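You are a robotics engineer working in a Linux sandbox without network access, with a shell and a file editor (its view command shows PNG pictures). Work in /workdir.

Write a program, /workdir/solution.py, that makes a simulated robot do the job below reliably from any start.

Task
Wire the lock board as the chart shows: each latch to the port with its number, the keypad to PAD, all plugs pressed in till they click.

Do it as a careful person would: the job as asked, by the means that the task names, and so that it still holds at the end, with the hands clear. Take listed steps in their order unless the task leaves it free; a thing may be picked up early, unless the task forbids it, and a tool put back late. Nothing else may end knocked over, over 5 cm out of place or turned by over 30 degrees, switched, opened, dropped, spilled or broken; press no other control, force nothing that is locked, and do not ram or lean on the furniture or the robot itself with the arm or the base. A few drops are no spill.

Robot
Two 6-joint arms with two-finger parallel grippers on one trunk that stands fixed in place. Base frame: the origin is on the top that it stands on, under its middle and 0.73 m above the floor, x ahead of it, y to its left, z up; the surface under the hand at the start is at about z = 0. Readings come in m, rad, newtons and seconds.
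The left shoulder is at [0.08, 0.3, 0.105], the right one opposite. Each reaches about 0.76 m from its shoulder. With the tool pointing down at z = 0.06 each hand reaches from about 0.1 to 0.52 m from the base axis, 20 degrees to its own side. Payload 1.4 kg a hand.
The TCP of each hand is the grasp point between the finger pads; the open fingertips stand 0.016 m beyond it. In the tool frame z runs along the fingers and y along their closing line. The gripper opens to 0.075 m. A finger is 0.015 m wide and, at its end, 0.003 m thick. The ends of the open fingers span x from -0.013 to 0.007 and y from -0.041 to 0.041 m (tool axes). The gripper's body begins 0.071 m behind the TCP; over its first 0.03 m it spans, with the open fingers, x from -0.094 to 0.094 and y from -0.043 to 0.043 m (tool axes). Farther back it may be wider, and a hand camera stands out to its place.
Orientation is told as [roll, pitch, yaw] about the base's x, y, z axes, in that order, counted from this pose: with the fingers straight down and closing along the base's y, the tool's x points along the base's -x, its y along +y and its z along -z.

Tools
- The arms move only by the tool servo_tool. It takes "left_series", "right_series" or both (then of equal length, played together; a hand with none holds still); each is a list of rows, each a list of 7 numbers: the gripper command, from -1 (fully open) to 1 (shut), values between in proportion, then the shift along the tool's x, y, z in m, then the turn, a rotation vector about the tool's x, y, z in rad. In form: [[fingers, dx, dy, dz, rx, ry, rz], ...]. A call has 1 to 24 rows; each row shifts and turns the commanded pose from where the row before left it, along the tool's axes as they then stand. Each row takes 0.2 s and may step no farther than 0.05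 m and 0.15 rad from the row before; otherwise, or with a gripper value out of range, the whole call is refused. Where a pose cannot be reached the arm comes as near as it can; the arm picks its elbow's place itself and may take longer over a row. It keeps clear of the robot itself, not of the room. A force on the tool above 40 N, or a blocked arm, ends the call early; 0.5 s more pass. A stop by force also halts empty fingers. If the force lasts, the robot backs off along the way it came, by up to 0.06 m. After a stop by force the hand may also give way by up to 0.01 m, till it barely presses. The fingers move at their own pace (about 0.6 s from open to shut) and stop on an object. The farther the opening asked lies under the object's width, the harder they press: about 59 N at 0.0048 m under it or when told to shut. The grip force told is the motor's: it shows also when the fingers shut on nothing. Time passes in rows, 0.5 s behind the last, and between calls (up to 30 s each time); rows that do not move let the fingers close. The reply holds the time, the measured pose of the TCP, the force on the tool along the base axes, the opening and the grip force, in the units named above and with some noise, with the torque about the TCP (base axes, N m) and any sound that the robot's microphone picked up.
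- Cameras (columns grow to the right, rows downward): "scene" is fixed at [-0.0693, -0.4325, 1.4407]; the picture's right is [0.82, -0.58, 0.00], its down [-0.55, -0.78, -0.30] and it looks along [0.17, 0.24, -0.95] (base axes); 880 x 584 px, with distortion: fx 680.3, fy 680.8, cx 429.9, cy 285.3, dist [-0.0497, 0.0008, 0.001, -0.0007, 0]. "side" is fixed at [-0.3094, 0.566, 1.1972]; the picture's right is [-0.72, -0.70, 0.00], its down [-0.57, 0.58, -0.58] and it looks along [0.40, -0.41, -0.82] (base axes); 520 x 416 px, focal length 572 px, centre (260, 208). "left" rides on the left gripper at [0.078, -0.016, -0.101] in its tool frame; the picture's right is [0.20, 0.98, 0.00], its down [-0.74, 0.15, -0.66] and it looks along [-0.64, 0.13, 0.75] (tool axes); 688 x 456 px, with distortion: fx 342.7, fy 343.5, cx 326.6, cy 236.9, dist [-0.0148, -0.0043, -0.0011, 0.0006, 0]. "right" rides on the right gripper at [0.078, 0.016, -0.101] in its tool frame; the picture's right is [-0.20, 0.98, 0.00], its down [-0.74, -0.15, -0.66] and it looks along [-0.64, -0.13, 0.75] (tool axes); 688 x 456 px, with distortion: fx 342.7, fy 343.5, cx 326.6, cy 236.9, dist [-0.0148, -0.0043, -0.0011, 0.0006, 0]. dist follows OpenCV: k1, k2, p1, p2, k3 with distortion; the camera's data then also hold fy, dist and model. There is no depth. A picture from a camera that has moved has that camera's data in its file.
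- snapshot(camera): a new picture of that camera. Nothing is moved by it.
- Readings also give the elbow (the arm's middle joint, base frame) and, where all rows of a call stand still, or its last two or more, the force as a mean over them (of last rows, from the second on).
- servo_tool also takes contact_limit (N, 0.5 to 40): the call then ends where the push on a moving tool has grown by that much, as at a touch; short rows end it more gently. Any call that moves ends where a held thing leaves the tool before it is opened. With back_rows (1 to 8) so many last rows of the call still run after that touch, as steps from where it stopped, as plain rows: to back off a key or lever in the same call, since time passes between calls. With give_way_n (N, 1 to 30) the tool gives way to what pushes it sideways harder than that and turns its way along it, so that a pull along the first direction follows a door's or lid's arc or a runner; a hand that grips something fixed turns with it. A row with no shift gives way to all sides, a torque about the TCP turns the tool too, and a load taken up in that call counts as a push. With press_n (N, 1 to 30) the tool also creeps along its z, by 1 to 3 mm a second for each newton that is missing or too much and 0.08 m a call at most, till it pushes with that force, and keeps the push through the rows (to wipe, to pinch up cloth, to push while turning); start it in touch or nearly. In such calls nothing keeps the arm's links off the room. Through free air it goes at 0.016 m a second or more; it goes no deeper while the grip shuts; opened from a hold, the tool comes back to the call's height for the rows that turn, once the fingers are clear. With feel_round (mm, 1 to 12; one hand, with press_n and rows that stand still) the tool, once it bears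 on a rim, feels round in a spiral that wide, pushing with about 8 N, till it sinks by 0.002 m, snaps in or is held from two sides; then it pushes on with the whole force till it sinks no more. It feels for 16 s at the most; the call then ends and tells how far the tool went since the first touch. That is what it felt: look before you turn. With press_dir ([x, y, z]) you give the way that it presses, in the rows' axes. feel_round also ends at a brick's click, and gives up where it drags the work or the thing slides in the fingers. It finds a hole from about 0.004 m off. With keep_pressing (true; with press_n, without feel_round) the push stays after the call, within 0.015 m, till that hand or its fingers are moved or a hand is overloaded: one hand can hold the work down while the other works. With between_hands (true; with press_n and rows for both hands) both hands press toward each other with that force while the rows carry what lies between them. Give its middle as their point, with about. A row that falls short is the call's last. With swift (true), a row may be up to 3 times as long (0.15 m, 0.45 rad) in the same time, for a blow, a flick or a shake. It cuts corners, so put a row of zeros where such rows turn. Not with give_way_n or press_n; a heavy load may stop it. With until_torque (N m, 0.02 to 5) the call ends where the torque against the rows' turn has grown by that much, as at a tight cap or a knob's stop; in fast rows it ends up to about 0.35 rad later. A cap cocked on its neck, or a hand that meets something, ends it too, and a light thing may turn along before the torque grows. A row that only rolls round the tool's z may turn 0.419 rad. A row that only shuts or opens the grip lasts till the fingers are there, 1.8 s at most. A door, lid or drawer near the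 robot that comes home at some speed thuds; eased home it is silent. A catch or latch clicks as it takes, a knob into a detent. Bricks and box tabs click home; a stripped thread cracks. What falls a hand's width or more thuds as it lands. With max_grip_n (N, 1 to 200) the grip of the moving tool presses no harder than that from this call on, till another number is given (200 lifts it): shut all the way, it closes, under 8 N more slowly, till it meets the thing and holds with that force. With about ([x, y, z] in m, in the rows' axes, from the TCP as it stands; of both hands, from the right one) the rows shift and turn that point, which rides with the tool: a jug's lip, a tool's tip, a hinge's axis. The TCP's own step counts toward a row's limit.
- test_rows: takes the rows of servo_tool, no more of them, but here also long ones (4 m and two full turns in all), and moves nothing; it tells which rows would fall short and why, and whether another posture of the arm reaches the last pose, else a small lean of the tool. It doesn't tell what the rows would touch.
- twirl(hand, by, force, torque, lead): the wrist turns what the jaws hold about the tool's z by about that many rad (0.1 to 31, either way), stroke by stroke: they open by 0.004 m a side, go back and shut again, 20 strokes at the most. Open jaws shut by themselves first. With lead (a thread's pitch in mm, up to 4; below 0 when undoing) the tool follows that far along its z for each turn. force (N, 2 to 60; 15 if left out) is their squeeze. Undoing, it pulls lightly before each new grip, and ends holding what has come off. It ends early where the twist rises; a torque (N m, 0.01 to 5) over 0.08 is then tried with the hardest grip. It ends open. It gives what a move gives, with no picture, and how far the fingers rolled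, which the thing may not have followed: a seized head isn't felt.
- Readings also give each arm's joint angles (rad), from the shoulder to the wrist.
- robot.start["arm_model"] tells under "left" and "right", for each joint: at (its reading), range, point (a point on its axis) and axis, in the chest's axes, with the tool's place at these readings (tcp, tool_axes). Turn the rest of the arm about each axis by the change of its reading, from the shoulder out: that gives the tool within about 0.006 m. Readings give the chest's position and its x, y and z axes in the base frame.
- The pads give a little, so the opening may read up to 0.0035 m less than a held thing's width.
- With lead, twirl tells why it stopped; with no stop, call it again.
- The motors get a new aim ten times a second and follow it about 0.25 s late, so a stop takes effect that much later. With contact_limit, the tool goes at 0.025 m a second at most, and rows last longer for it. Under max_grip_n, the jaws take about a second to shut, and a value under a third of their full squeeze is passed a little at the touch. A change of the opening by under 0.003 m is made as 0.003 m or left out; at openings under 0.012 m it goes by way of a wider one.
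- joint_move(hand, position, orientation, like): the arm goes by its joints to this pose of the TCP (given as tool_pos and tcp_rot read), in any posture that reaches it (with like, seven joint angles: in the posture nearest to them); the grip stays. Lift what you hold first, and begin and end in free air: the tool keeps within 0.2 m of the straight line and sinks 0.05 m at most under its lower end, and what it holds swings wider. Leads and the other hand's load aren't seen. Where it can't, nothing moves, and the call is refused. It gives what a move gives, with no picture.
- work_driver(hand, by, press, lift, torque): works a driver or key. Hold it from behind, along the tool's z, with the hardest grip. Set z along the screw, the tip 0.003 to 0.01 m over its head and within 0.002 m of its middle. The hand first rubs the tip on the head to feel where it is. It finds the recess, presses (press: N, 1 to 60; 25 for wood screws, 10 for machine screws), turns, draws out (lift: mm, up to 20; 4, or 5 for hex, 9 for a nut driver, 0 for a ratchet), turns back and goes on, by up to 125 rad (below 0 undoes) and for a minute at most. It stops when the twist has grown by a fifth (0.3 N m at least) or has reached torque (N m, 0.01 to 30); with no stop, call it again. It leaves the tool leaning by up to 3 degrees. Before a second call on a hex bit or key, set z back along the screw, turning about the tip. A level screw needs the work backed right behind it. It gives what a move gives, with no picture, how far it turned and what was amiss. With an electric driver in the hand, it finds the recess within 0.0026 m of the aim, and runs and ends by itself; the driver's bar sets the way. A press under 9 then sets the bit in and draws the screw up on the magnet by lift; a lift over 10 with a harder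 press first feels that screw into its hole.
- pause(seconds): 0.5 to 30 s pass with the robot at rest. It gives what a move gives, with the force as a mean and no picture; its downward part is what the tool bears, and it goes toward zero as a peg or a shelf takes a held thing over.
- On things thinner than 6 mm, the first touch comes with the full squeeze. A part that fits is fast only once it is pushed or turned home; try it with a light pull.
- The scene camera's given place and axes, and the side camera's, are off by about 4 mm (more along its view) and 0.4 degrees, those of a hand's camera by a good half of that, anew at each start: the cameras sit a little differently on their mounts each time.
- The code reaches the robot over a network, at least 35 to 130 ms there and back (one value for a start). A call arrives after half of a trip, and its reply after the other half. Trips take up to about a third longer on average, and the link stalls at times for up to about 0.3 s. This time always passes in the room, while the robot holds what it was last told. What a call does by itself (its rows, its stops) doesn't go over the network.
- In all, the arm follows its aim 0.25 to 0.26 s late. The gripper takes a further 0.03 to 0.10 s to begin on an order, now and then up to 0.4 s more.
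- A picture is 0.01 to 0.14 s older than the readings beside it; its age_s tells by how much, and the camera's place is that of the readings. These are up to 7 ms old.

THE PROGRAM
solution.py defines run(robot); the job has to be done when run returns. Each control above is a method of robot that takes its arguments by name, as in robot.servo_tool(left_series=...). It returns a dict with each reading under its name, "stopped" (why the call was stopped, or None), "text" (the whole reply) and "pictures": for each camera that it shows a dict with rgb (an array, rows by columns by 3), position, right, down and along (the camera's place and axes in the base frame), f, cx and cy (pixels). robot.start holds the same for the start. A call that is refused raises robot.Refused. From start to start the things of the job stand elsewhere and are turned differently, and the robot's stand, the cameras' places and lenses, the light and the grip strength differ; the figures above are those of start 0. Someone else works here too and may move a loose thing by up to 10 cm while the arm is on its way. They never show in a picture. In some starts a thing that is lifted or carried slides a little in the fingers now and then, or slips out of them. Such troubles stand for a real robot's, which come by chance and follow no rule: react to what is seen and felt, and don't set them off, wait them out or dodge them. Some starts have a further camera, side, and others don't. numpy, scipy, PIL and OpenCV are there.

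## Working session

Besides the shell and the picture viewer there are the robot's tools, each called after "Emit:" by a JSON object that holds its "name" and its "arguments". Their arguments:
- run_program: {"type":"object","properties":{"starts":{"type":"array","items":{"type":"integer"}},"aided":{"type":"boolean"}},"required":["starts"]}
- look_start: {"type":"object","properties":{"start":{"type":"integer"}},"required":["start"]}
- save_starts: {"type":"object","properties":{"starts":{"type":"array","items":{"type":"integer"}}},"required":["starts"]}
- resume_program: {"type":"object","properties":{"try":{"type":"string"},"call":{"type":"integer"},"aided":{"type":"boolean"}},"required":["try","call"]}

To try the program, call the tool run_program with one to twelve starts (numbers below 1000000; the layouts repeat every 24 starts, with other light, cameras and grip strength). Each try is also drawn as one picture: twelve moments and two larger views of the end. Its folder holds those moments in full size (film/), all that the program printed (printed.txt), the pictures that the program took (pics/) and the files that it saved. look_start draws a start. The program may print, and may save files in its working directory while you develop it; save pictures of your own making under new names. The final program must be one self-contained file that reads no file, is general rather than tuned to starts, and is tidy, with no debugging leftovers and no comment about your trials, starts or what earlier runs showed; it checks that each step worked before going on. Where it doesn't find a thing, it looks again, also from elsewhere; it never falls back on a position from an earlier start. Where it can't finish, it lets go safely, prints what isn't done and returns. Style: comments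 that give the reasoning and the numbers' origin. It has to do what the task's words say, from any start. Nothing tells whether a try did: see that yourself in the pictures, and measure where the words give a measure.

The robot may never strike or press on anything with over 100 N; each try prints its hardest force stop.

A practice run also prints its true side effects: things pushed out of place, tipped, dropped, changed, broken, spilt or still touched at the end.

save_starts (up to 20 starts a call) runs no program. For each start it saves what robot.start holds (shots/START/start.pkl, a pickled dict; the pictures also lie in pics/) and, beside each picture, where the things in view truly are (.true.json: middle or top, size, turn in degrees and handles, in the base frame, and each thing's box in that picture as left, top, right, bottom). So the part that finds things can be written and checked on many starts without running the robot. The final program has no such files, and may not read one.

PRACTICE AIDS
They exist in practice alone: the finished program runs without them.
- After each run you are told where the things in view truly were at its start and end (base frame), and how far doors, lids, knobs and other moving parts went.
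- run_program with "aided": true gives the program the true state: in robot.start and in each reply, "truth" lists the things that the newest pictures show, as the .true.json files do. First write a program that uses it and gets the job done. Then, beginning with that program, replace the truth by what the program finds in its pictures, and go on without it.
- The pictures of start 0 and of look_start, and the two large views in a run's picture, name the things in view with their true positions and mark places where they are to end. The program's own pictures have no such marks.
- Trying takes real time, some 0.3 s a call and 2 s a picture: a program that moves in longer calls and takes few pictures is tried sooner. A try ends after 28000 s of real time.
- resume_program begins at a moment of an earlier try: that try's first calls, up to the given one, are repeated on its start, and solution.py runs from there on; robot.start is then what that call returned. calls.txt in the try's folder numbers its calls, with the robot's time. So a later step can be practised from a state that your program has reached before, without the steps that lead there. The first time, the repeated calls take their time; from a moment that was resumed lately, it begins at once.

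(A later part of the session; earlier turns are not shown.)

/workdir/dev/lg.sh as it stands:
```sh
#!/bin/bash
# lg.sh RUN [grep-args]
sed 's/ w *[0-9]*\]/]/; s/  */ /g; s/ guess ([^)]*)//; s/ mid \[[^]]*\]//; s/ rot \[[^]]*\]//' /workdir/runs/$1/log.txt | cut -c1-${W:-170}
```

Emit:
{"name": "run_program", "arguments": {"starts": [3,16]}}

```text
start 3: the program ran to its end; ended at 595 s after 417 calls; force stops 0; side effects: none; picture: runs/034_start3/film.png
truly, at the start (base frame, m): red lead middle [0.133, 0.545, 0.003]; red plug middle [0.128, 0.448, 0.007], turned 11.0 degrees; red plug middle [0.175, 0.457, 0.007], turned 11.0 degrees; red lead middle [0.142, -0.084, 0.003]; red plug middle [0.17, 0.009, 0.007], turned 177.0 degrees; red plug middle [0.122, 0.011, 0.007], turned 177.0 degrees; red lead middle [0.26, 0.66, 0.003]; red plug middle [0.284, 0.566, 0.007], turned 28.0 degrees; red plug middle [0.326, 0.589, 0.007], turned 28.0 degrees; red lead middle [0.284, -0.144, 0.004]; red plug middle [0.348, -0.071, 0.007], turned 153.0 degrees; red plug middle [0.305, -0.049, 0.007], turned 153.0 degrees; red lead middle [0.488, 0.667, 0.003]; red plug middle [0.439, 0.584, 0.007], turned -16.0 degrees; red plug middle [0.485, 0.57, 0.007], turned -16.0 degrees; red lead middle [0.444, -0.126, 0.003]
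truly, at the end (base frame, m): red lead middle [0.133, 0.545, 0.003]; red plug middle [0.128, 0.448, 0.007], turned 11.0 degrees; red plug middle [0.175, 0.457, 0.007], turned 11.0 degrees; red lead middle [0.436, 0.136, 0.092]; red plug middle [0.39, 0.105, 0.031], turned 165.0 degrees; red plug middle [0.45, 0.226, 0.032], turned -165.0 degrees; red lead middle [0.26, 0.66, 0.003]; red plug middle [0.284, 0.566, 0.007], turned 28.0 degrees; red plug middle [0.326, 0.589, 0.007], turned 28.0 degrees; red lead middle [0.442, 0.17, 0.054]; red plug middle [0.408, 0.283, 0.031], turned 118.0 degrees; red plug middle [0.47, 0.105, 0.032], turned -168.0 degrees; red lead middle [0.488, 0.667, 0.003]; red plug middle [0.439, 0.584, 0.007], turned -16.0 degrees; red plug middle [0.485, 0.57, 0.007], turned -16.0 degrees; red lead middle [0.382, 0.058, 0.019]
Setback: the plug can't be pushed in as it is held
Setback: the plug is no longer where it was
Setback: the left arm was stopped: out of reach
Setback: the plug is no longer where it was
Setback: the left arm was stopped: stopped in row 4 (left hand): the held thing left the tool; the commanded pose is now the measured one
seated 6 t 594.8 wall 1029

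start 16: the program ran to its end; ended at 841 s after 558 calls; force stops 1, the hardest at 154 N; side effects: lock plug2b is still touched; lock red lead2 is still touched; picture: runs/034_start16/film.png
truly, at the start (base frame, m): red lead middle [0.182, 0.388, 0.003]; red plug middle [0.17, 0.291, 0.007], turned 7.0 degrees; red plug middle [0.217, 0.297, 0.007], turned 7.0 degrees; red lead middle [0.178, -0.38, 0.003]; red plug middle [0.229, -0.298, 0.007], turned 162.0 degrees; red plug middle [0.183, -0.283, 0.007], turned 162.0 degrees; red lead middle [0.317, 0.368, 0.003]; red plug middle [0.294, 0.274, 0.007], turned 0.0 degrees; red plug middle [0.342, 0.274, 0.007], turned 0.0 degrees; red lead middle [0.273, -0.408, 0.004]; red plug middle [0.326, -0.326, 0.007], turned 164.0 degrees; red plug middle [0.28, -0.311, 0.007], turned 160.0 degrees; red lead middle [0.458, 0.379, 0.003]; red plug middle [0.408, 0.296, 0.007], turned -17.0 degrees; red plug middle [0.454, 0.282, 0.007], turned -17.0 degrees; red lead middle [0.411, -0.377, 0.003]
truly, at the end (base frame, m): red lead middle [0.182, 0.388, 0.003]; red plug middle [0.17, 0.291, 0.007], turned 7.0 degrees; red plug middle [0.217, 0.297, 0.007], turned 7.0 degrees; red lead middle [0.35, -0.093, 0.048]; red plug middle [0.366, -0.023, 0.031], turned -106.0 degrees; red plug middle [0.31, -0.145, 0.031], turned -136.0 degrees; red lead middle [0.414, 0.136, 0.039]; red plug middle [0.396, 0.237, 0.015], turned -164.0 degrees; red plug middle [0.39, 0.155, 0.032], turned -45.0 degrees; red lead middle [0.412, -0.111, 0.042]; red plug middle [0.45, -0.023, 0.031], turned -104.0 degrees; red plug middle [0.39, -0.145, 0.031], turned -164.0 degrees; red lead middle [0.46, 0.06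, 0.058]; red plug middle [0.45, 0.033, 0.031], turned -75.0 degrees; red plug middle [0.47, 0.155, 0.031], turned -60.0 degrees; red lead middle [0.427, -0.043, 0.049]
Setback: the right arm was stopped: stopped in row 4 (right hand): the held thing left the tool; the commanded pose is now the measured one
Setback: the plug is no longer where it was
Setback: the left arm does not reach
Setback: the plug can't be pushed in as it is held
Setback: the left arm was stopped: stopped in row 1 (left hand): the force on the tool passed its limit at 154 N (the readings are from after the stop); the commanded pose is now the measured one
seated 11 t 841.3 wall 1349
```

```bash
cd /workdir; W=190 dev/lg.sh 034_start16 | tail -120
```

```text
[ 457 686.9] RECOVER <run_path>.Setback: the plug can't be pushed in as it is held
[ 463 695.4] === CONNECT red port 1 latch 1
[ 465 699.2] v146 left [ 49.9 172.6 152.1] f60 t30 r-0 marks 6 d[-1.5 -0.1 -0.3] 
[ 465 699.2] plugs (0.3s) r[-112.9 268.6 8.6] hd-90 tl90 y0.0 q0.94; r[-65.1 268.6 8.7] hd-90 tl90 y0.0 q0.93; r[ 54.7 246.2 8.1] hd125 tl89 y0.0 q0.86
[ 467 703.8] v147 left [-28.7 265.8 165.2] f149 t-30 r-1 marks 14 d[-0.8 -0.9 0. ] 
[ 467 703.8] plugs (0.6s) r[ 53.2 245.6 11.5] hd123 tl71 y0.0 q0.90; r[ 113.1 -162.5 12.6] hd117 tl110 y0.3 q0.54
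[ 467 703.8] trace r[ 53.2 245.6 11.5] hd123 tl71 y0.0 q0.90 steps 48 misfit 0.34 last [ 64.3 226. 18.7] zmax 84
[ 467 703.8] best of 1: 7.8 r[ 53.2 245.6 11.5] hd123 tl71 y0.0 q0.90 left [ 54.6 243.8 22.2] f123 t-4 r-1
[ 469 708.5] v148 left [ 51.9 245.7 74.5] f123 t-4 r-2 marks 8 d[1.1 0.3 0.7] 
[ 469 708.5] track r[ 55.7 244.1 7.4] hd123 tl69 y0.0 q0.95 
[ 469 708.5] grasp 5.3 [ 56.5 242.5 18.2] f123 t-6 r1 (x2.9 y0.0 z10.5 a75) 0.032
[ 471 710.2] v149 left [ 51.2 242.4 33. ] f123 t-6 r0 marks 4 d[-0.5 0.1 0.3] 
[ 471 710.2] track r[ 54.8 245. 9.4] hd123 tl71 y0.1 q0.85 
[ 476 714.2] v150 left [ 50.9 243.7 69.5] f123 t-6 r1 marks 12 d[-0.1 -1.8 -0.6] 
[ 476 714.2] held (x2.8 y0.0 z5.6 a78) q0.87 open 14.2/58.3 tip [ 38.5 263.2 56.7] 
[ 476 714.2] cp source [ 53.2 245.6 11.5]
[ 476 714.2] TURN (x2.8 y0.0 z5.6 a78) -> 25 at [ 88. 180. 18.] way [-1. 0. 0.] tilts [-25.8 -20. ]
[ 478 717.1] v151 left [107.8 179.3 52. ] f180 t-25 r0 marks 0 d[0. 0. 0.] 
[ 478 717.1] held (x2.9 y0.0 z5.6 a79) q0.87 open 14.2/58.0 tip [ 89.7 179.5 32.6] 
[ 483 723.1] bear [-4. 0. 0.] aim [ 83. 180. 15.4] got [ 81.5 178.5 7.9] F [ 6.9 -0.2 -0.6]
[ 484 723.1] v152 left [ 99.5 178.5 27.3] f180 t-25 r0 marks 0 d[0. 0. 0.] 
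[ 484 723.1] held (x-0.6 y0.4 z9.5 a60) q0.78 open 14.8/4.8 tip [ 91.4 179. 0.9] 
[ 485 724.7] bear [-4. 0. 0.] aim [ 81.5 180. 13.5] got [ 82.4 179.9 7. ] F [-1.5 1.1 -2.7]
[ 486 724.7] v153 left [ 91.5 179.5 33. ] f-180 t-23 r0 marks 0 d[0. 0. 0.] 
[ 486 724.7] held (x-1.4 y0.2 z10.8 a43) q0.73 open 15.0/5.5 tip [ 89.6 179.7 2.9] 
[ 487 726.3] bear [-4.2 0. 0. ] aim [ 80.8 180. 11.7] got [ 81. 180.1 6. ] F [-0.3 0.7 -0.7]
[ 488 726.3] v154 left [ 84.2 179.7 36. ] f180 t-20 r0 marks 0 d[0. 0. 0.] 
[ 488 726.3] held (x-4.2 y-0.1 z12.0 a20) q0.73 open 14.9/5.1 tip [ 92.3 179.8 4.2] 
[ 490 728.8] INSERT port 1 (x-4.2 y-0.1 z12.0 a20) facing 195
[ 492 730.6] v155 left [36.8 20.9 79.1] f-165 t-20 r1 marks 11 d[0.5 2.1 0.6] 
[ 492 730.6] held (x-1.7 y-0.1 z11.2 a28) q0.54 open 14.0/57.7 tip [39.2 21.9 47.4] 
[ 492 730.6] held (x-1.0 y-0.2 z10.1 a27) q0.56 open 14.0/57.7 tip [38.3 21.5 48.2] 
[ 493 733.8] land [40.2 20.9 16.5] F [ 2.1 -0.1 6.7]
[ 494 733.8] v156 left [36.2 20.2 48.4] f-165 t-28 r1 marks 6 d[1.2 1.3 1.4] TIP [41.5 22.2 17.9]
[ 494 733.8] held (x-1.6 y-0.5 z9.3 a22) q0.70 open 14.0/57.6 tip [43.6 22.5 18.9] 
[ 494 733.8] GAUGED (x-1.9 y-0.4 z10.5 a22) tip [44.3 22.8 18. ]
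[ 495 736.9] land [41.8 23.9 18.2] F [ 3.5 -3.2 10.5]
[ 496 736.9] v157 left [35.9 23.9 49.5] f-165 t-22 r-1 marks 8 d[-0.1 0.4 0.4] TIP [41.7 24.3 18.5]
[ 497 739.8] land [39.1 27.7 15.9] F [ 2.2 -1. 8. ]
[ 498 739.8] v158 left [33.7 26.2 47. ] f-165 t-22 r0 marks 7 d[-0.1 -0.5 0. ] TIP [39. 27.2 15.9]
[ 499 741.4] !! servo_tool heard snap stopped None
[ 499 741.4] bear [ -0. -0. -18.] aim [42. 28. 9.] got [37.4 27.1 5.4] F [ 0.3 -1.8 20.6]
[ 503 745.6] === CONNECT red latch 3 None
[ 503 745.6] best of 5: 6.7 r[-65.1 268.6 8.7] hd-90 tl90 y0.0 q0.93 left [-65.3 275.8 16.5] f-90 t35 r-1
[ 505 753.9] v159 left [-69.5 305.4 59.5] f-90 t36 r-0 marks 0 d[0. 0. 0.] 
[ 505 753.9] track r[-67.3 268.3 4.9] hd-90 tl91 y0.0 q0.93 
[ 505 753.9] grasp 5.5 [-67.2 275.6 12.5] f-90 t36 r0 (x1.5 y0.0 z10.5 a55) 0.032
[ 507 755.6] v160 left [-69.3 284.4 25.3] f-90 t36 r1 marks 0 d[0. 0. 0.] 
[ 507 755.6] track r[-67.3 267.1 6.9] hd-90 tl90 y0.1 q0.89 
[ 512 759.6] v161 left [-69.6 305. 55.4] f-91 t35 r1 marks 0 d[0. 0. 0.] 
[ 512 759.6] held (x0.0 y-0.1 z10.4 a57) q0.87 open 14.2/57.5 tip [-69.9 276.9 47.9] 
[ 512 759.6] cp source [-65.1 268.6 8.7]
[ 512 759.6] TURN (x0.0 y-0.1 z10.4 a57) -> 25 at [-32. 132. 18.] way [0. 1. 0.] tilts [-20. -20.]
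[ 515 766.9] v162 left [-32.9 110.3 64.4] f90 t-20 r-0 marks 13 d[-0.1 0.2 0.2] 
[ 515 766.9] held (x-0.1 y-0.1 z10.4 a54) q0.92 open 14.0/57.8 tip [-33. 118.6 36.3] 
[ 520 772.5] bear [0. 4. 0.] aim [-32. 139.1 13.8] got [-34.8 139.4 7.9] F [-0.3 -3.6 -1.3]
[ 521 772.5] v163 left [-33.8 127.3 35.2] f90 t-20 r-0 marks 9 d[ 0.7 -3.5 -0.7] 
[ 521 772.5] held (x-2.0 y-0.1 z12.4 a46) q0.75 open 14.8/4.9 tip [-34. 130.8 4.4] 
[ 522 774.3] bear [0. 5.3 0. ] aim [-32. 139.7 11.9] got [-33.9 136.6 9.2] F [ 2.5 -4.9 -1.4]
[ 523 774.3] v164 left [-33.7 133.2 39.9] f90 t-21 r-0 marks 8 d[-0.2 -0.4 -0. ] 
[ 523 774.3] held (x-5.5 y-0.1 z14.8 a36) q0.81 open 14.8/5.4 tip [-34.1 128.6 6.8] 
[ 524 776.0] bear [0. 6.5 0. ] aim [-32. 136.1 9.8] got [-33.3 137. 7.5] F [ 3. -5.3 -1.2]
[ 525 776.0] v165 left [-33. 140.9 40.9] f90 t-20 r-1 marks 6 d[-0.1 -0.2 0.3] 
[ 525 776.0] held (x-9.9 y-0.2 z15.6 a19) q0.86 open 14.9/5.8 tip [-33.5 125.8 7.7] 
[ 527 778.5] INSERT latch 3 (x-9.9 y-0.2 z15.6 a19) facing 225
[ 529 783.7] v166 left [-22.4 136. 80.7] f-135 t-19 r0 marks 7 d[0.3 0.9 0.3] 
[ 529 783.7] held (x-10.6 y-0.2 z16.1 a17) q0.90 open 13.9/58.1 tip [-11.2 147.4 47. ] 
[ 530 786.8] land [-16.3 140.4 16.8] F [ 1.5 -1.3 8.7]
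[ 531 786.8] v167 left [-26.8 129.6 52.1] f-135 t-17 r0 marks 6 d[-0.1 -0.6 0.9] TIP [-16.3 139.8 17.7]
[ 531 786.8] held (x-10.7 y-0.2 z16.3 a18) q0.81 open 13.9/57.9 tip [-16.3 139.9 17.5] 
[ 531 786.8] GAUGED (x-10.5 y-0.2 z15.8 a18) tip [-16.5 139.6 18. ]
[ 532 789.9] land [-17.5 151. 15.9] F [-2.3 -0.4 6. ]
[ 533 789.9] v168 left [-28.6 139.7 49.6] f-135 t-18 r0 marks 5 d[-0.3 -0.9 0. ] TIP [-17.8 150.1 15.8]
[ 534 791.5] !! servo_tool heard snap stopped None
[ 534 791.5] bear [ -0. -0. -18.] aim [-18. 150. 9.] got [-21.3 148.7 5.3] F [ 2. -1.4 21.6]
[ 538 795.9] === CONNECT red port 3 latch 3
[ 540 799.5] v169 left [-43.5 257.4 202.2] f-61 t30 r1 marks 5 d[-1. -0. -0.1] 
[ 540 799.5] plugs (0.3s) r[-46. 232.5 11.4] hd129 tl76 y1.0 q0.91; r[-189.6 292.6 8.3] hd-83 tl90 y0.0 q0.89
[ 542 803.6] v170 left [-66.4 180.4 149.7] f-150 t-15 r0 marks 5 d[-1.1 0.2 0.2] 
[ 542 803.6] plugs (0.3s) r[-46.6 231.9 11.3] hd129 tl74 y1.0 q0.89; r[-190.5 291.7 7.3] hd-83 tl90 y0.0 q0.85
[ 542 803.6] trace None steps 48 misfit 0.75 last [71.1 68.4 22.1] zmax 76
[ 544 807.4] v171 left [-56.2 170.2 164.1] f150 t-30 r-0 marks 10 d[-0.3 -0.3 -0.2] 
[ 544 807.4] plugs (0.7s) r[ 6.8 -119.6 9.1] hd27 tl96 y0.4 q0.47; r[ 86. -21.3 10.3] hd153 tl83 y0.1 q0.44; r[129. 125.3 10.6] hd139 tl91 y0.8 q0.42
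[ 544 807.4] trace None steps 48 misfit 0.97 last [124.2 147.1 5.5] zmax 76
[ 546 810.5] v172 left [ -9.8 236.6 162.2] f120 t-30 r-0 marks 13 d[-0.2 -0.9 0.3] 
[ 546 810.5] plugs (0.4s) r[103.6 -91.5 20.1] hd160 tl41 y0.5 q0.73
[ 546 810.5] trace None steps 48 misfit 0.49 last [58.9 -1.7 18.7] zmax 77
[ 548 813.1] v173 left [ 20.2 161.8 144.9] f90 t-30 r-0 marks 14 d[0. 1.6 0.1] 
[ 548 813.1] plugs (0.2s) r[ -52.8 -151.4 12. ] hd42 tl101 y0.5 q0.43
[ 548 813.1] trace None steps 48 misfit 0.40 last [59.8 2.6 52.1] zmax 77
[ 550 817.8] v174 left [-49.7 47.3 152.1] f29 t44 r-1 marks 11 d[-0.6 0.4 -1.9] 
[ 550 817.8] plugs (0.8s) r[-46.2 231.3 11.6] hd130 tl74 y1.0 q0.89; r[271.1 -11. 13.9] hd120 tl112 y0.5 q0.42; r[ 78.6 161.4 13.6] hd31 tl115 y0.2 q0.41
[ 550 817.8] trace None steps 48 misfit 0.41 last [61.3 7.5 59.4] zmax 74
[ 550 817.8] best of 0: inf
[ 550 817.8] LAYOUT latch 3 port 3
[ 550 817.8] best of 1: 1.4 r[-18. 150. 31.] hd0 tl0 y0.0 q1.00 left [-20.6 152.6 39.9] f135 t-15 r0
[ 550 817.8] hang [-200. 110. 2.] True
[ 550 817.8] best of 1: 8.6 r[-200. 110. 9.] hd-168 tl90 y0.0 q1.00 left [-194.6 111.2 18.4] f-168 t15 r0
[ 550 817.8] hang [-200. 170. 2.] True
[ 550 817.8] best of 1: 8.9 r[-200. 170. 9.] hd174 tl90 y0.0 q1.00 left [-194.5 169.4 18.4] f174 t15 r0
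[ 550 817.8] hang [-180. 230. 2.] True
[ 550 817.8] best of 1: 9.1 r[-180. 230. 9.] hd154 tl90 y0.0 q1.00 left [-175.1 227.6 18.4] f154 t15 r0
[ 550 817.8] hang [-160. 30. 2.] True
[ 550 817.8] best of 1: 8.3 r[-160. 30. 9.] hd-140 tl90 y0.0 q1.00 left [-155.8 33.5 18.4] f-140 t15 r0
[ 550 817.8] hang [-120. 270. 2.] True
[ 550 817.8] best of 1: 8.6 r[-120. 270. 9.] hd130 tl90 y0.0 q1.00 left [-116.4 265.8 18.4] f130 t15 r0
[ 550 817.8] hang [-80. 310. 2.] True
[ 550 817.8] best of 1: 8.7 r[-80. 310. 9.] hd111 tl90 y0.0 q1.00 left [-77.5 303.6 17.4] f111 t25 r0
[ 550 817.8] hang [-20. 290. 2.] True
[ 550 817.8] best of 1: 8.4 r[-20. 290. 9.] hd91 tl90 y0.0 q1.00 left [-19.9 283.2 17.4] f91 t25 r0
[ 550 817.8] hang [ 20. 330. 2.] True
[ 550 817.8] best of 1: 8.8 r[ 20. 330. 9.] hd78 tl90 y0.0 q1.00 left [ 18.6 323.3 17.4] f78 t25 r0
[ 552 835.6] v175 left [-33.9 158.1 92.6] f134 t-15 r-0 marks 7 d[ 0.1 -0.7 0.6] 
[ 552 835.6] track r[-18. 150. 31.] hd0 tl0 y0.0 q1.00 
[ 552 835.6] grasp 1.3 [-20.6 152.6 39.9] f135 t-15 r0 (x-1.3 y0.0 z9.5 a15) 0.032
[ 554 837.4] v176 left [-24.8 157.2 55.5] f136 t-15 r-0 marks 9 d[0.7 1.7 0.3] 
[ 554 837.4] track r[-18. 150. 31.] hd0 tl0 y0.0 q1.00 
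[ 557 840.5] !! servo_tool heard None stopped stopped in row 1 (left hand): the force on the tool passed its limit at 154 N (the readings are from after the stop); the commanded pose is now 
[ 558 841.3] RECOVER (last) <run_path>.Setback: the left arm was stopped: stopped in row 1 (left hand): the force on the tool passed its limit at 154 N (the readings are from after the stop)
[ 558 841.3] END seated ['keypad', 'PAD', 'latch 2', 'port 2', 'latch 4', 'port 4', 'latch 6', 'port 6', 'latch 1', 'port 1', 'latch 3']
```

```bash
cd /workdir; W=150 dev/lg.sh 034_start3 | grep "CONNECT\|RECOVER\|!!\|LAYOUT\|INSERT\|best of\|TURN\|stands"
```

```text
[ 3 5.9] === CONNECT blue keypad None
[ 3 5.9] best of 0: inf
[ 4 5.9] best of 0: inf
[ 8 15.8] best of 0: inf
[ 10 18.0] best of 1: 10.3 b[-258.6 -415.8 8.6] hd165 tl91 y0.0 q0.87 right [-251.9 -417.5 16.9] f165 t26 r-0
[ 18 28.9] TURN (x1.1 y0.0 z11.2 a62) -> 25 at [-112. -132. 18.] way [ 0. -1. 0.] tilts [-20. -20.]
[ 32 45.6] INSERT keypad (x-1.4 y0.7 z10.8 a30) facing 270
[ 39 54.7] !! servo_tool heard snap stopped None
[ 43 60.0] === CONNECT blue PAD keypad
[ 47 67.2] best of 1: inf
[ 47 67.2] LAYOUT keypad PAD
[ 47 67.2] best of 1: 2.5 b[-165. -97. 31.] hd0 tl0 y0.0 q1.00 right [-165. -102.3 39.1] f-90 t-25 r0
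[ 47 67.2] best of 1: 12.9 b[-260. -250. 9.] hd-122 tl90 y0.0 q1.00 left [-257.9 -246.6 19.9] f58 t5 r-0
[ 47 67.2] best of 1: 11.5 b[-260. -190. 9.] hd-136 tl90 y0.0 q1.00 left [-257.7 -184.5 18.1] f-136 t15 r-14
[ 47 67.2] best of 1: 15.0 b[-200. -270. 9.] hd-101 tl90 y0.0 q1.00 left [-199.9 -262. 20.2] f-129 t16 r-24
[ 47 67.2] best of 1: 9.1 b[-200. 10. 9.] hd108 tl90 y0.0 q1.00 left [-198.8 6.3 19.2] f108 t5 r0
[ 47 67.2] best of 1: 7.9 b[-160. 50. 9.] hd88 tl90 y0.0 q1.00 left [-160.2 44.5 18.4] f88 t15 r0
[ 54 84.5] !! servo_tool heard pop stopped None
[ 59 94.6] INSERT keypad (x-4.2 y0.2 z8.7 a26) facing 270
[ 66 106.7] !! servo_tool heard snap stopped None
[ 70 111.2] === CONNECT blue PAD keypad
[ 74 114.4] best of 1: 8.0 b[-143.9 131.5 9.4] hd83 tl91 y0.0 q0.76 left [-144.6 125.8 18.7] f83 t16 r0
[ 87 138.2] TURN (x2.4 y-0.3 z9.0 a77 n) -> 25 at [-80. 70. 18.] way [ 0. -1. 0.] tilts [-25. -20.]
[ 103 158.5] TURN (x-6.0 y0.1 z11.3 a64 n) -> 15 at [-112. 132. 18.] way [-0.3 0.9 0. ] tilts [-12.3 -10. ]
[ 113 171.3] INSERT PAD (x-12.1 y-0.1 z11.7 a22 n) facing 180
[ 120 181.9] !! servo_tool heard snap stopped None
[ 124 186.4] === CONNECT red latch 2 None
[ 128 193.1] best of 6: 8.3 r[ -81. -271.6 8.4] hd48 tl90 y0.0 q0.95 left [ -84.5 -275.8 17.8] f48 t15 r-1
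[ 137 214.5] TURN (x2.4 y-0.1 z9.8 a75) -> 25 at [ -0.5 -202. 18. ] way [0. 1. 0.] tilts [-22.6 -20. ]
[ 151 229.5] INSERT latch 2 (x-12.4 y-0.3 z15.9 a24) facing 105
[ 158 238.4] !! servo_tool heard snap stopped None
[ 162 242.7] === CONNECT red port 2 latch 2
[ 166 246.6] best of 1: 11.6 r[ 20.6 -239.2 8.1] hd-150 tl90 y1.0 q0.94 left [ 22.5 -238.1 18.8] f-150 t-5 r-0
[ 174 256.5] TURN (x3.6 y-0.0 z9.2 a98 n) -> 25 at [ -4. -132. 18.] way [-0.3 -0.9 0. ] tilts [-46.3 -20. ]
[ 188 272.5] RECOVER <run_path>.Setback: the plug can't be pushed in as it is held
[ 194 280.6] === CONNECT red port 2 latch 2
[ 198 285.1] best of 1: 10.0 r[ 36.6 -237.4 8.4] hd-118 tl89 y1.0 q0.82 left [ 38.3 -234. 18.7] f-118 t4 r-1
[ 207 295.6] TURN (x2.1 y-0.1 z12.1 a65 n) -> 25 at [ 25. -70. 18.] way [0. 1. 0.] tilts [-20. -20.]
[ 221 313.9] INSERT port 2 (x-13.0 y-0.0 z18.3 a8 n) facing 120
[ 228 323.6] !! servo_tool heard snap stopped None
[ 232 328.0] === CONNECT red latch 4 None
[ 232 328.0] best of 4: 8.9 r[-236.2 -245. 8.7] hd87 tl90 y0.0 q0.94 left [-236.4 -248.8 18.9] f87 t5 r0
[ 240 342.4] TURN (x4.1 y-0.2 z8.1 a84) -> 25 at [ -80.5 -202. 18. ] way [0. 1. 0.] tilts [-31.7 -20. ]
[ 254 357.3] INSERT latch 4 (x-6.9 y-0.6 z12.8 a12) facing 75
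[ 261 366.5] !! servo_tool heard snap stopped None
[ 265 370.9] === CONNECT red port 4 latch 4
[ 270 379.2] best of 1: 10.5 r[-207.2 -232.8 8.1] hd176 tl90 y0.0 q0.88 left [-203.4 -233.1 18.4] f176 t5 r0
[ 279 390.8] TURN (x1.6 y-0.3 z9.2 a87) -> 25 at [-80. -70. 18.] way [0. 1. 0.] tilts [-34.5 -20. ]
[ 295 407.9] INSERT port 4 (x-9.0 y-0.2 z12.3 a23) facing 105
[ 302 417.1] !! servo_tool heard snap stopped None
[ 306 421.6] === CONNECT red latch 6 None
[ 306 421.6] best of 2: 10.1 r[ 66.8 -287.1 8.9] hd84 tl89 y0.0 q0.95 right [ 67. -292.4 18.4] f98 t14 r3
[ 315 439.8] TURN (x5.6 y0.1 z9.9 a79) -> 25 at [ -84. -132. 18.] way [ 0. -1. 0.] tilts [-26.6 -20. ]
[ 330 459.3] INSERT latch 6 (x-5.4 y0.3 z18.1 a29) facing 195
[ 337 470.5] !! servo_tool heard snap stopped None
[ 341 475.8] === CONNECT red port 6 latch 6
[ 345 480.4] best of 1: 7.6 r[ -1.8 -244.5 14.3] hd-95 tl57 y0.0 q0.88 left [ -1.2 -236.5 21.2] f84 t-42 r2
[ 349 493.1] RECOVER <run_path>.Setback: the plug is no longer where it was
[ 352 496.8] === CONNECT red port 6 latch 6
[ 358 507.0] best of 0: inf
[ 358 507.0] LAYOUT latch 6 port 6
[ 358 507.0] best of 1: 1.4 r[ -98. -150. 31.] hd0 tl0 y0.0 q1.00 left [ -99. -146.4 39.9] f105 t-15 r0
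[ 358 507.0] best of 1: 8.6 r[-260. -230. 9.] hd-154 tl90 y0.0 q1.00 left [-253.9 -227. 17.4] f-154 t25 r0
[ 358 507.0] best of 1: 8.3 r[-260. -170. 9.] hd-173 tl90 y0.0 q1.00 left [-253.2 -169.2 17.4] f-173 t25 r0
[ 358 507.0] best of 1: 8.3 r[-260. -110. 9.] hd166 tl90 y0.0 q1.00 left [-254.7 -111.3 18.4] f166 t15 r0
[ 358 507.0] best of 1: 10.2 r[-240. -50. 9.] hd145 tl90 y0.0 q1.00 left [-233.4 -54.7 20.1] f145 t25 r0
[ 358 507.0] best of 1: 8.9 r[-220. -290. 9.] hd-131 tl90 y0.0 q1.00 left [-215.5 -284.9 17.4] f-131 t25 r0
[ 358 507.0] best of 1: 8.3 r[-200. -10. 9.] hd126 tl90 y0.0 q1.00 left [-196.8 -14.4 18.4] f126 t15 r0
[ 358 507.0] best of 1: 10.0 r[-160. -310. 9.] hd-111 tl90 y0.0 q1.00 left [-156.9 -302. 16.6] f69 t-25 r-0
[ 358 507.0] best of 1: 9.9 r[-100. -330. 9.] hd-91 tl90 y0.0 q1.00 left [ -99.9 -320.5 15.1] f89 t-35 r-0
[ 365 531.1] !! servo_tool heard pop stopped None
[ 368 535.5] !! short approached as far as the arm can: row 12 (row 12: the arm can't take that pose from this posture; short by 0.024 m and 0.087 rad
[ 369 536.4] RECOVER <run_path>.Setback: the left arm was stopped: out of reach
[ 375 544.4] === CONNECT red latch 6 None
[ 377 545.6] best of 3: 9.6 r[ -96.1 -144.8 22.1] hd-54 tl90 y1.0 q0.76 left [-102.6 -139.4 29.9] f152 t-22 r-12
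[ 392 564.6] RECOVER <run_path>.Setback: the plug is no longer where it was
[ 395 568.0] === CONNECT red latch 6 None
[ 395 568.0] best of 2: 12.5 r[-177.9 -141.8 23.7] hd161 tl90 y0.0 q0.75 left [-176.5 -142.6 37.4] f147 t-6 r-0
[ 403 577.9] TURN (x2.9 y-0.1 z11.1 a89 n) -> 25 at [ -80.5 -202. 18. ] way [0. 1. 0.] tilts [-36.9 -20. ]
[ 416 594.0] !! servo_tool heard None stopped stopped in row 4 (left hand): the held thing left the tool; the commanded pose is now the measured one
[ 417 594.8] RECOVER (last) <run_path>.Setback: the left arm was stopped: stopped in row 4 (left hand): the held thing left the tool; the commanded po
```

```bash
cd /workdir; tail -8 runs/034_start16/calls.txt | cut -c1-700; ls runs/034_start16 | head -30; ls runs/034_start16/film; cat runs/034_start16/printed.txt
```

```text
551 835.6 s servo_tool
552 835.6 s snapshot
553 837.4 s servo_tool
554 837.5 s snapshot
555 838.9 s servo_tool
556 839.6 s servo_tool
557 840.5 s servo_tool
558 841.3 s joint_move
calls.txt
cp0003.pkl
cp0024.pkl
cp0046.pkl
cp0059.pkl
cp0084.pkl
cp0096.pkl
cp0123.pkl
cp0135.pkl
cp0148.pkl
cp0163.pkl
cp0188.pkl
cp0218.pkl
cp0227.pkl
cp0261.pkl
cp0277.pkl
cp0300.pkl
cp0309.pkl
cp0331.pkl
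cp0347.pkl
cp0366.pkl
cp0385.pkl
cp0401.pkl
cp0428.pkl
cp0441.pkl
cp0463.pkl
cp0476.pkl
cp0503.pkl
cp0512.pkl
cp0538.pkl
00_0s.png
01_39s.png
02_67s.png
03_109s.png
04_141s.png
05_200s.png
06_255s.png
07_363s.png
08_453s.png
09_625s.png
10_737s.png
11_841s.png
Setback: the right arm was stopped: stopped in row 4 (right hand): the held thing left the tool; the commanded pose is now the measured one
Setback: the plug is no longer where it was
Setback: the left arm does not reach
Setback: the plug can't be pushed in as it is held
Setback: the left arm was stopped: stopped in row 1 (left hand): the force on the tool passed its limit at 154 N (the readings are from after the stop); the commanded pose is now the measured one
seated 11 t 841.3 wall 1349
```

View /workdir/runs/034_start16/film.png

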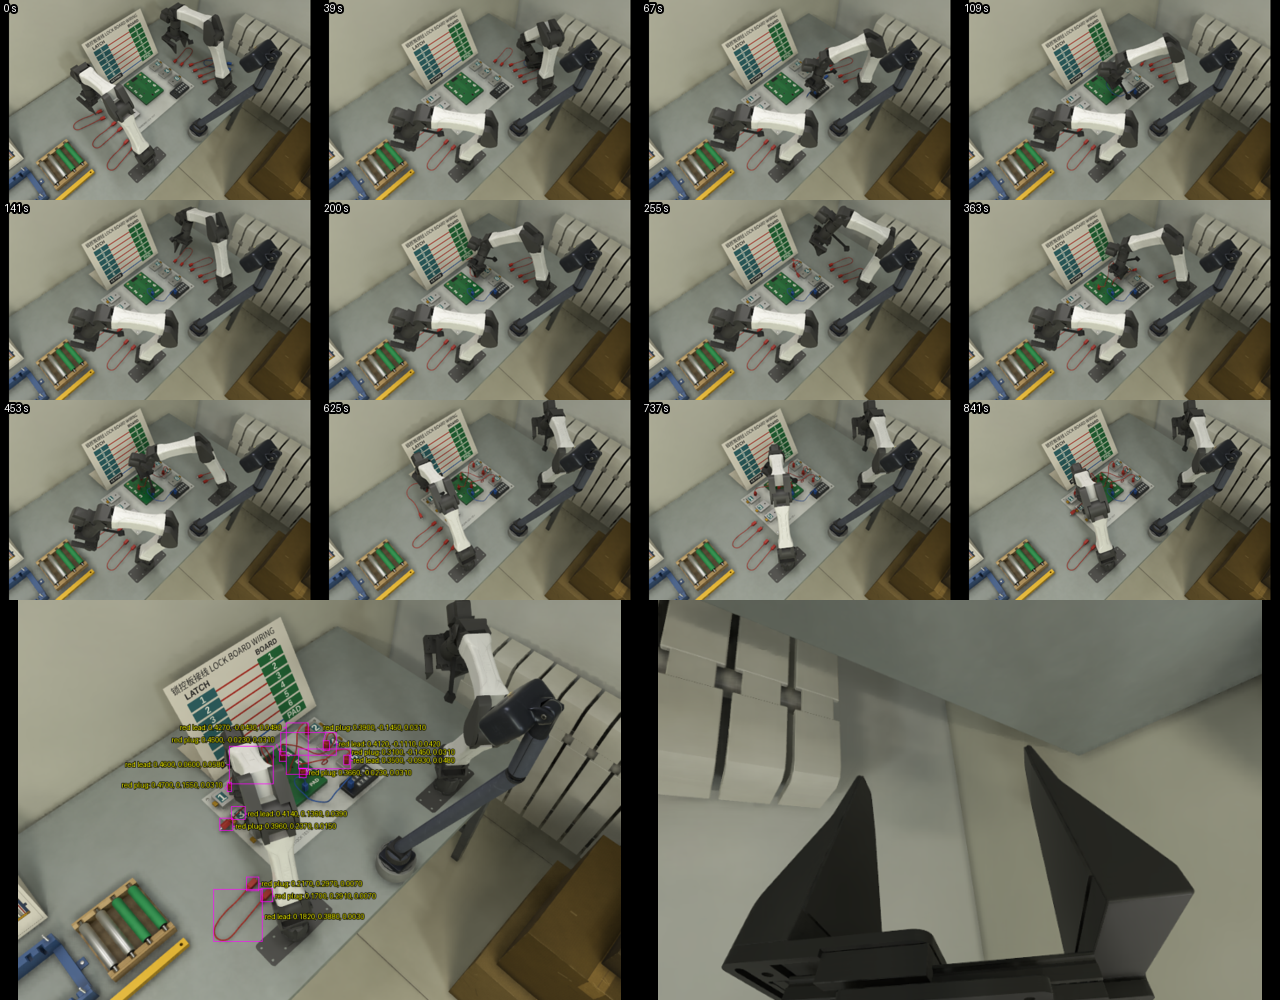

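```bash
cd /workdir; W=150 dev/lg.sh 034_start16 | grep "CONNECT\|RECOVER\|!!\|LAYOUT\|INSERT\|best of\|TURN\|stands" | head -70
```

```text
[ 3 5.1] === CONNECT blue keypad None
[ 15 26.2] best of 2: 10.6 b[-279.2 -485.7 9.2] hd-150 tl90 y0.0 q0.77 right [-273. -482. 16.9] f-150 t35 r-1
[ 24 42.4] TURN (x-1.6 y0.0 z11.5 a53) -> 25 at [-112. -132. 18.] way [ 0. -1. 0.] tilts [-20. -20.]
[ 35 57.3] INSERT keypad (x-7.1 y-0.1 z13.3 a21) facing 270
[ 42 66.3] !! servo_tool heard snap stopped None
[ 46 70.8] === CONNECT blue PAD keypad
[ 51 81.9] best of 1: 9.1 b[-127.3 -236.6 9.4] hd-89 tl90 y1.0 q0.89 right [-127.4 -232.7 19.6] f-89 t5 r-0
[ 59 92.8] TURN (x1.7 y-0.2 z9.3 a86 n) -> 25 at [-112. -132. 18.] way [ 0. -1. 0.] tilts [-34.5 -20. ]
[ 71 105.3] INSERT PAD (x-5.2 y-0.0 z13.6 a26 n) facing 180
[ 80 119.7] !! servo_tool heard snap stopped None
[ 84 124.1] === CONNECT red latch 2 None
[ 88 131.1] best of 6: 7.8 r[ 3. -285.6 6.2] hd102 tl91 y0.0 q0.93 right [ 4.2 -291. 15.5] f102 t16 r-1
[ 96 145.8] TURN (x2.6 y-0.0 z10.5 a74) -> 25 at [ 88. -180. 18.] way [-1. 0. 0.] tilts [-22.5 -20. ]
[ 112 162.4] INSERT latch 2 (x-16.8 y0.1 z19.6 a6) facing 135
[ 119 172.1] !! servo_tool heard snap stopped None
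[ 123 176.6] === CONNECT red port 2 latch 2
[ 127 182.5] best of 1: 10.2 r[ 15.8 -277.9 8.4] hd-161 tl90 y1.0 q0.91 right [ 19.5 -276.8 18.6] f-161 t5 r1
[ 135 194.2] TURN (x3.8 y-0.1 z9.5 a86) -> 25 at [ -4. -132. 18.] way [ 0. -1. 0.] tilts [-33.6 -20. ]
[ 144 206.0] !! servo_tool heard None stopped stopped in row 4 (right hand): the held thing left the tool; the commanded pose is now the measured one
[ 145 206.8] RECOVER <run_path>.Setback: the right arm was stopped: stopped in row 4 (right hand): the held thing left the tool; the commanded pose is
[ 148 210.3] === CONNECT red port 2 latch 2
[ 158 231.2] best of 1: 7.4 r[ 1.3 -106.7 18.3] hd176 tl47 y0.6 q0.91 right [ 1.7 -110.3 28.1] f-164 t-2 r20
[ 160 239.0] RECOVER <run_path>.Setback: the plug is no longer where it was
[ 163 242.7] === CONNECT red port 2 latch 2
[ 173 267.0] best of 1: 8.5 r[ -3.7 -122.4 16.4] hd172 tl55 y0.3 q0.92 left [ -3.8 -119.2 26.8] f160 t-22 r-16
[ 188 294.4] TURN (x-8.3 y-0.5 z18.5 a-83) -> 15 at [ -4. 132. 18.] way [0.3 0.9 0. ] tilts [ 30.6 -20. ]
[ 207 318.5] INSERT port 2 (x9.4 y0.9 z26.9 a11) facing 120
[ 214 331.4] !! servo_tool heard snap stopped None
[ 218 335.7] === CONNECT red latch 4 None
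[ 218 335.7] best of 4: 8.3 r[-111.6 -305.8 7.7] hd72 tl90 y0.0 q0.95 right [-113.9 -312.7 15.4] f72 t35 r1
[ 227 352.6] TURN (x0.9 y-0.0 z11.4 a56) -> 25 at [ -32. -132. 18.] way [ 0. -1. 0.] tilts [-20. -20.]
[ 240 369.8] INSERT latch 4 (x-5.8 y0.1 z13.8 a6) facing 105
[ 257 395.9] !! servo_tool heard snap stopped None
[ 261 400.1] === CONNECT red port 4 latch 4
[ 268 415.2] best of 1: 8.2 r[ -35.5 -233.3 11.1] hd-110 tl74 y1.0 q0.88 right [ -34.4 -229.2 21.1] f-110 t9 r-2
[ 277 425.8] TURN (x5.0 y-0.1 z13.1 a64) -> 25 at [ -84. -132. 18.] way [ 0. -1. 0.] tilts [-20. -20.]
[ 289 438.0] INSERT port 4 (x-4.0 y0.1 z18.7 a29) facing 165
[ 296 449.4] !! servo_tool heard snap stopped None
[ 300 453.9] === CONNECT red latch 6 None
[ 300 453.9] best of 2: 7.4 r[-225. -292.4 9. ] hd78 tl83 y0.0 q0.84 right [-226.6 -298.4 17.5] f78 t38 r2
[ 309 468.9] TURN (x1.1 y-0.1 z11.8 a48) -> 25 at [-112. -132. 18.] way [ 0. -1. 0.] tilts [-20. -20.]
[ 320 486.6] INSERT latch 6 (x-1.9 y-0.1 z14.0 a26) facing 135
[ 327 499.9] !! servo_tool heard snap stopped None
[ 331 504.4] === CONNECT red port 6 latch 6
[ 338 518.0] best of 1: 12.5 r[-157.5 -231.7 9.1] hd-149 tl90 y1.0 q0.87 left [-155.6 -227. 21.9] f-149 t5 r-13
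[ 345 529.8] RECOVER <run_path>.Setback: the left arm does not reach
[ 347 531.7] === CONNECT red port 6 latch 6
[ 354 549.0] best of 1: 11.7 r[-158.8 -231.9 10.2] hd-146 tl84 y1.0 q0.88 right [-153.3 -229.5 19.2] f-146 t19 r7
[ 366 565.6] TURN (x0.6 y0.0 z16.0 a54) -> 25 at [ -80.5 -202. 18. ] way [-0.3 0.9 0. ] tilts [-20. -20.]
[ 374 576.9] INSERT port 6 (x-4.8 y0.1 z18.4 a27) facing 165
[ 381 587.5] !! servo_tool heard snap stopped None
[ 385 591.9] === CONNECT red latch 1 None
[ 392 603.9] best of 6: 7.5 r[ 46.8 280.2 5.8] hd-107 tl90 y0.0 q0.94 left [ 48.4 285.4 15.2] f-107 t15 r0
[ 401 620.6] TURN (x-0.6 y-0.1 z9.7 a75) -> 25 at [ 88. 180. 18.] way [-1. 0. 0.] tilts [-23.2 -20. ]
[ 417 637.8] INSERT latch 1 (x-14.9 y0.2 z14.8 a12) facing 210
[ 424 647.1] !! servo_tool heard snap stopped None
[ 428 651.6] === CONNECT red port 1 latch 1
[ 432 660.7] best of 1: 10.1 r[ 46.3 257. 7.5] hd155 tl91 y0.0 q0.94 left [ 48.4 256.3 18.2] f155 t-4 r-1
[ 441 669.0] TURN (x0.1 y0.1 z9.5 a94) -> 25 at [ -4. 132. 18.] way [0. 1. 0.] tilts [-42.1 -20. ]
[ 457 686.9] RECOVER <run_path>.Setback: the plug can't be pushed in as it is held
[ 463 695.4] === CONNECT red port 1 latch 1
[ 467 703.8] best of 1: 7.8 r[ 53.2 245.6 11.5] hd123 tl71 y0.0 q0.90 left [ 54.6 243.8 22.2] f123 t-4 r-1
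[ 476 714.2] TURN (x2.8 y0.0 z5.6 a78) -> 25 at [ 88. 180. 18.] way [-1. 0. 0.] tilts [-25.8 -20. ]
[ 490 728.8] INSERT port 1 (x-4.2 y-0.1 z12.0 a20) facing 195
[ 499 741.4] !! servo_tool heard snap stopped None
[ 503 745.6] === CONNECT red latch 3 None
[ 503 745.6] best of 5: 6.7 r[-65.1 268.6 8.7] hd-90 tl90 y0.0 q0.93 left [-65.3 275.8 16.5] f-90 t35 r-1
[ 512 759.6] TURN (x0.0 y-0.1 z10.4 a57) -> 25 at [-32. 132. 18.] way [0. 1. 0.] tilts [-20. -20.]
[ 527 778.5] INSERT latch 3 (x-9.9 y-0.2 z15.6 a19) facing 225
[ 534 791.5] !! servo_tool heard snap stopped None
```

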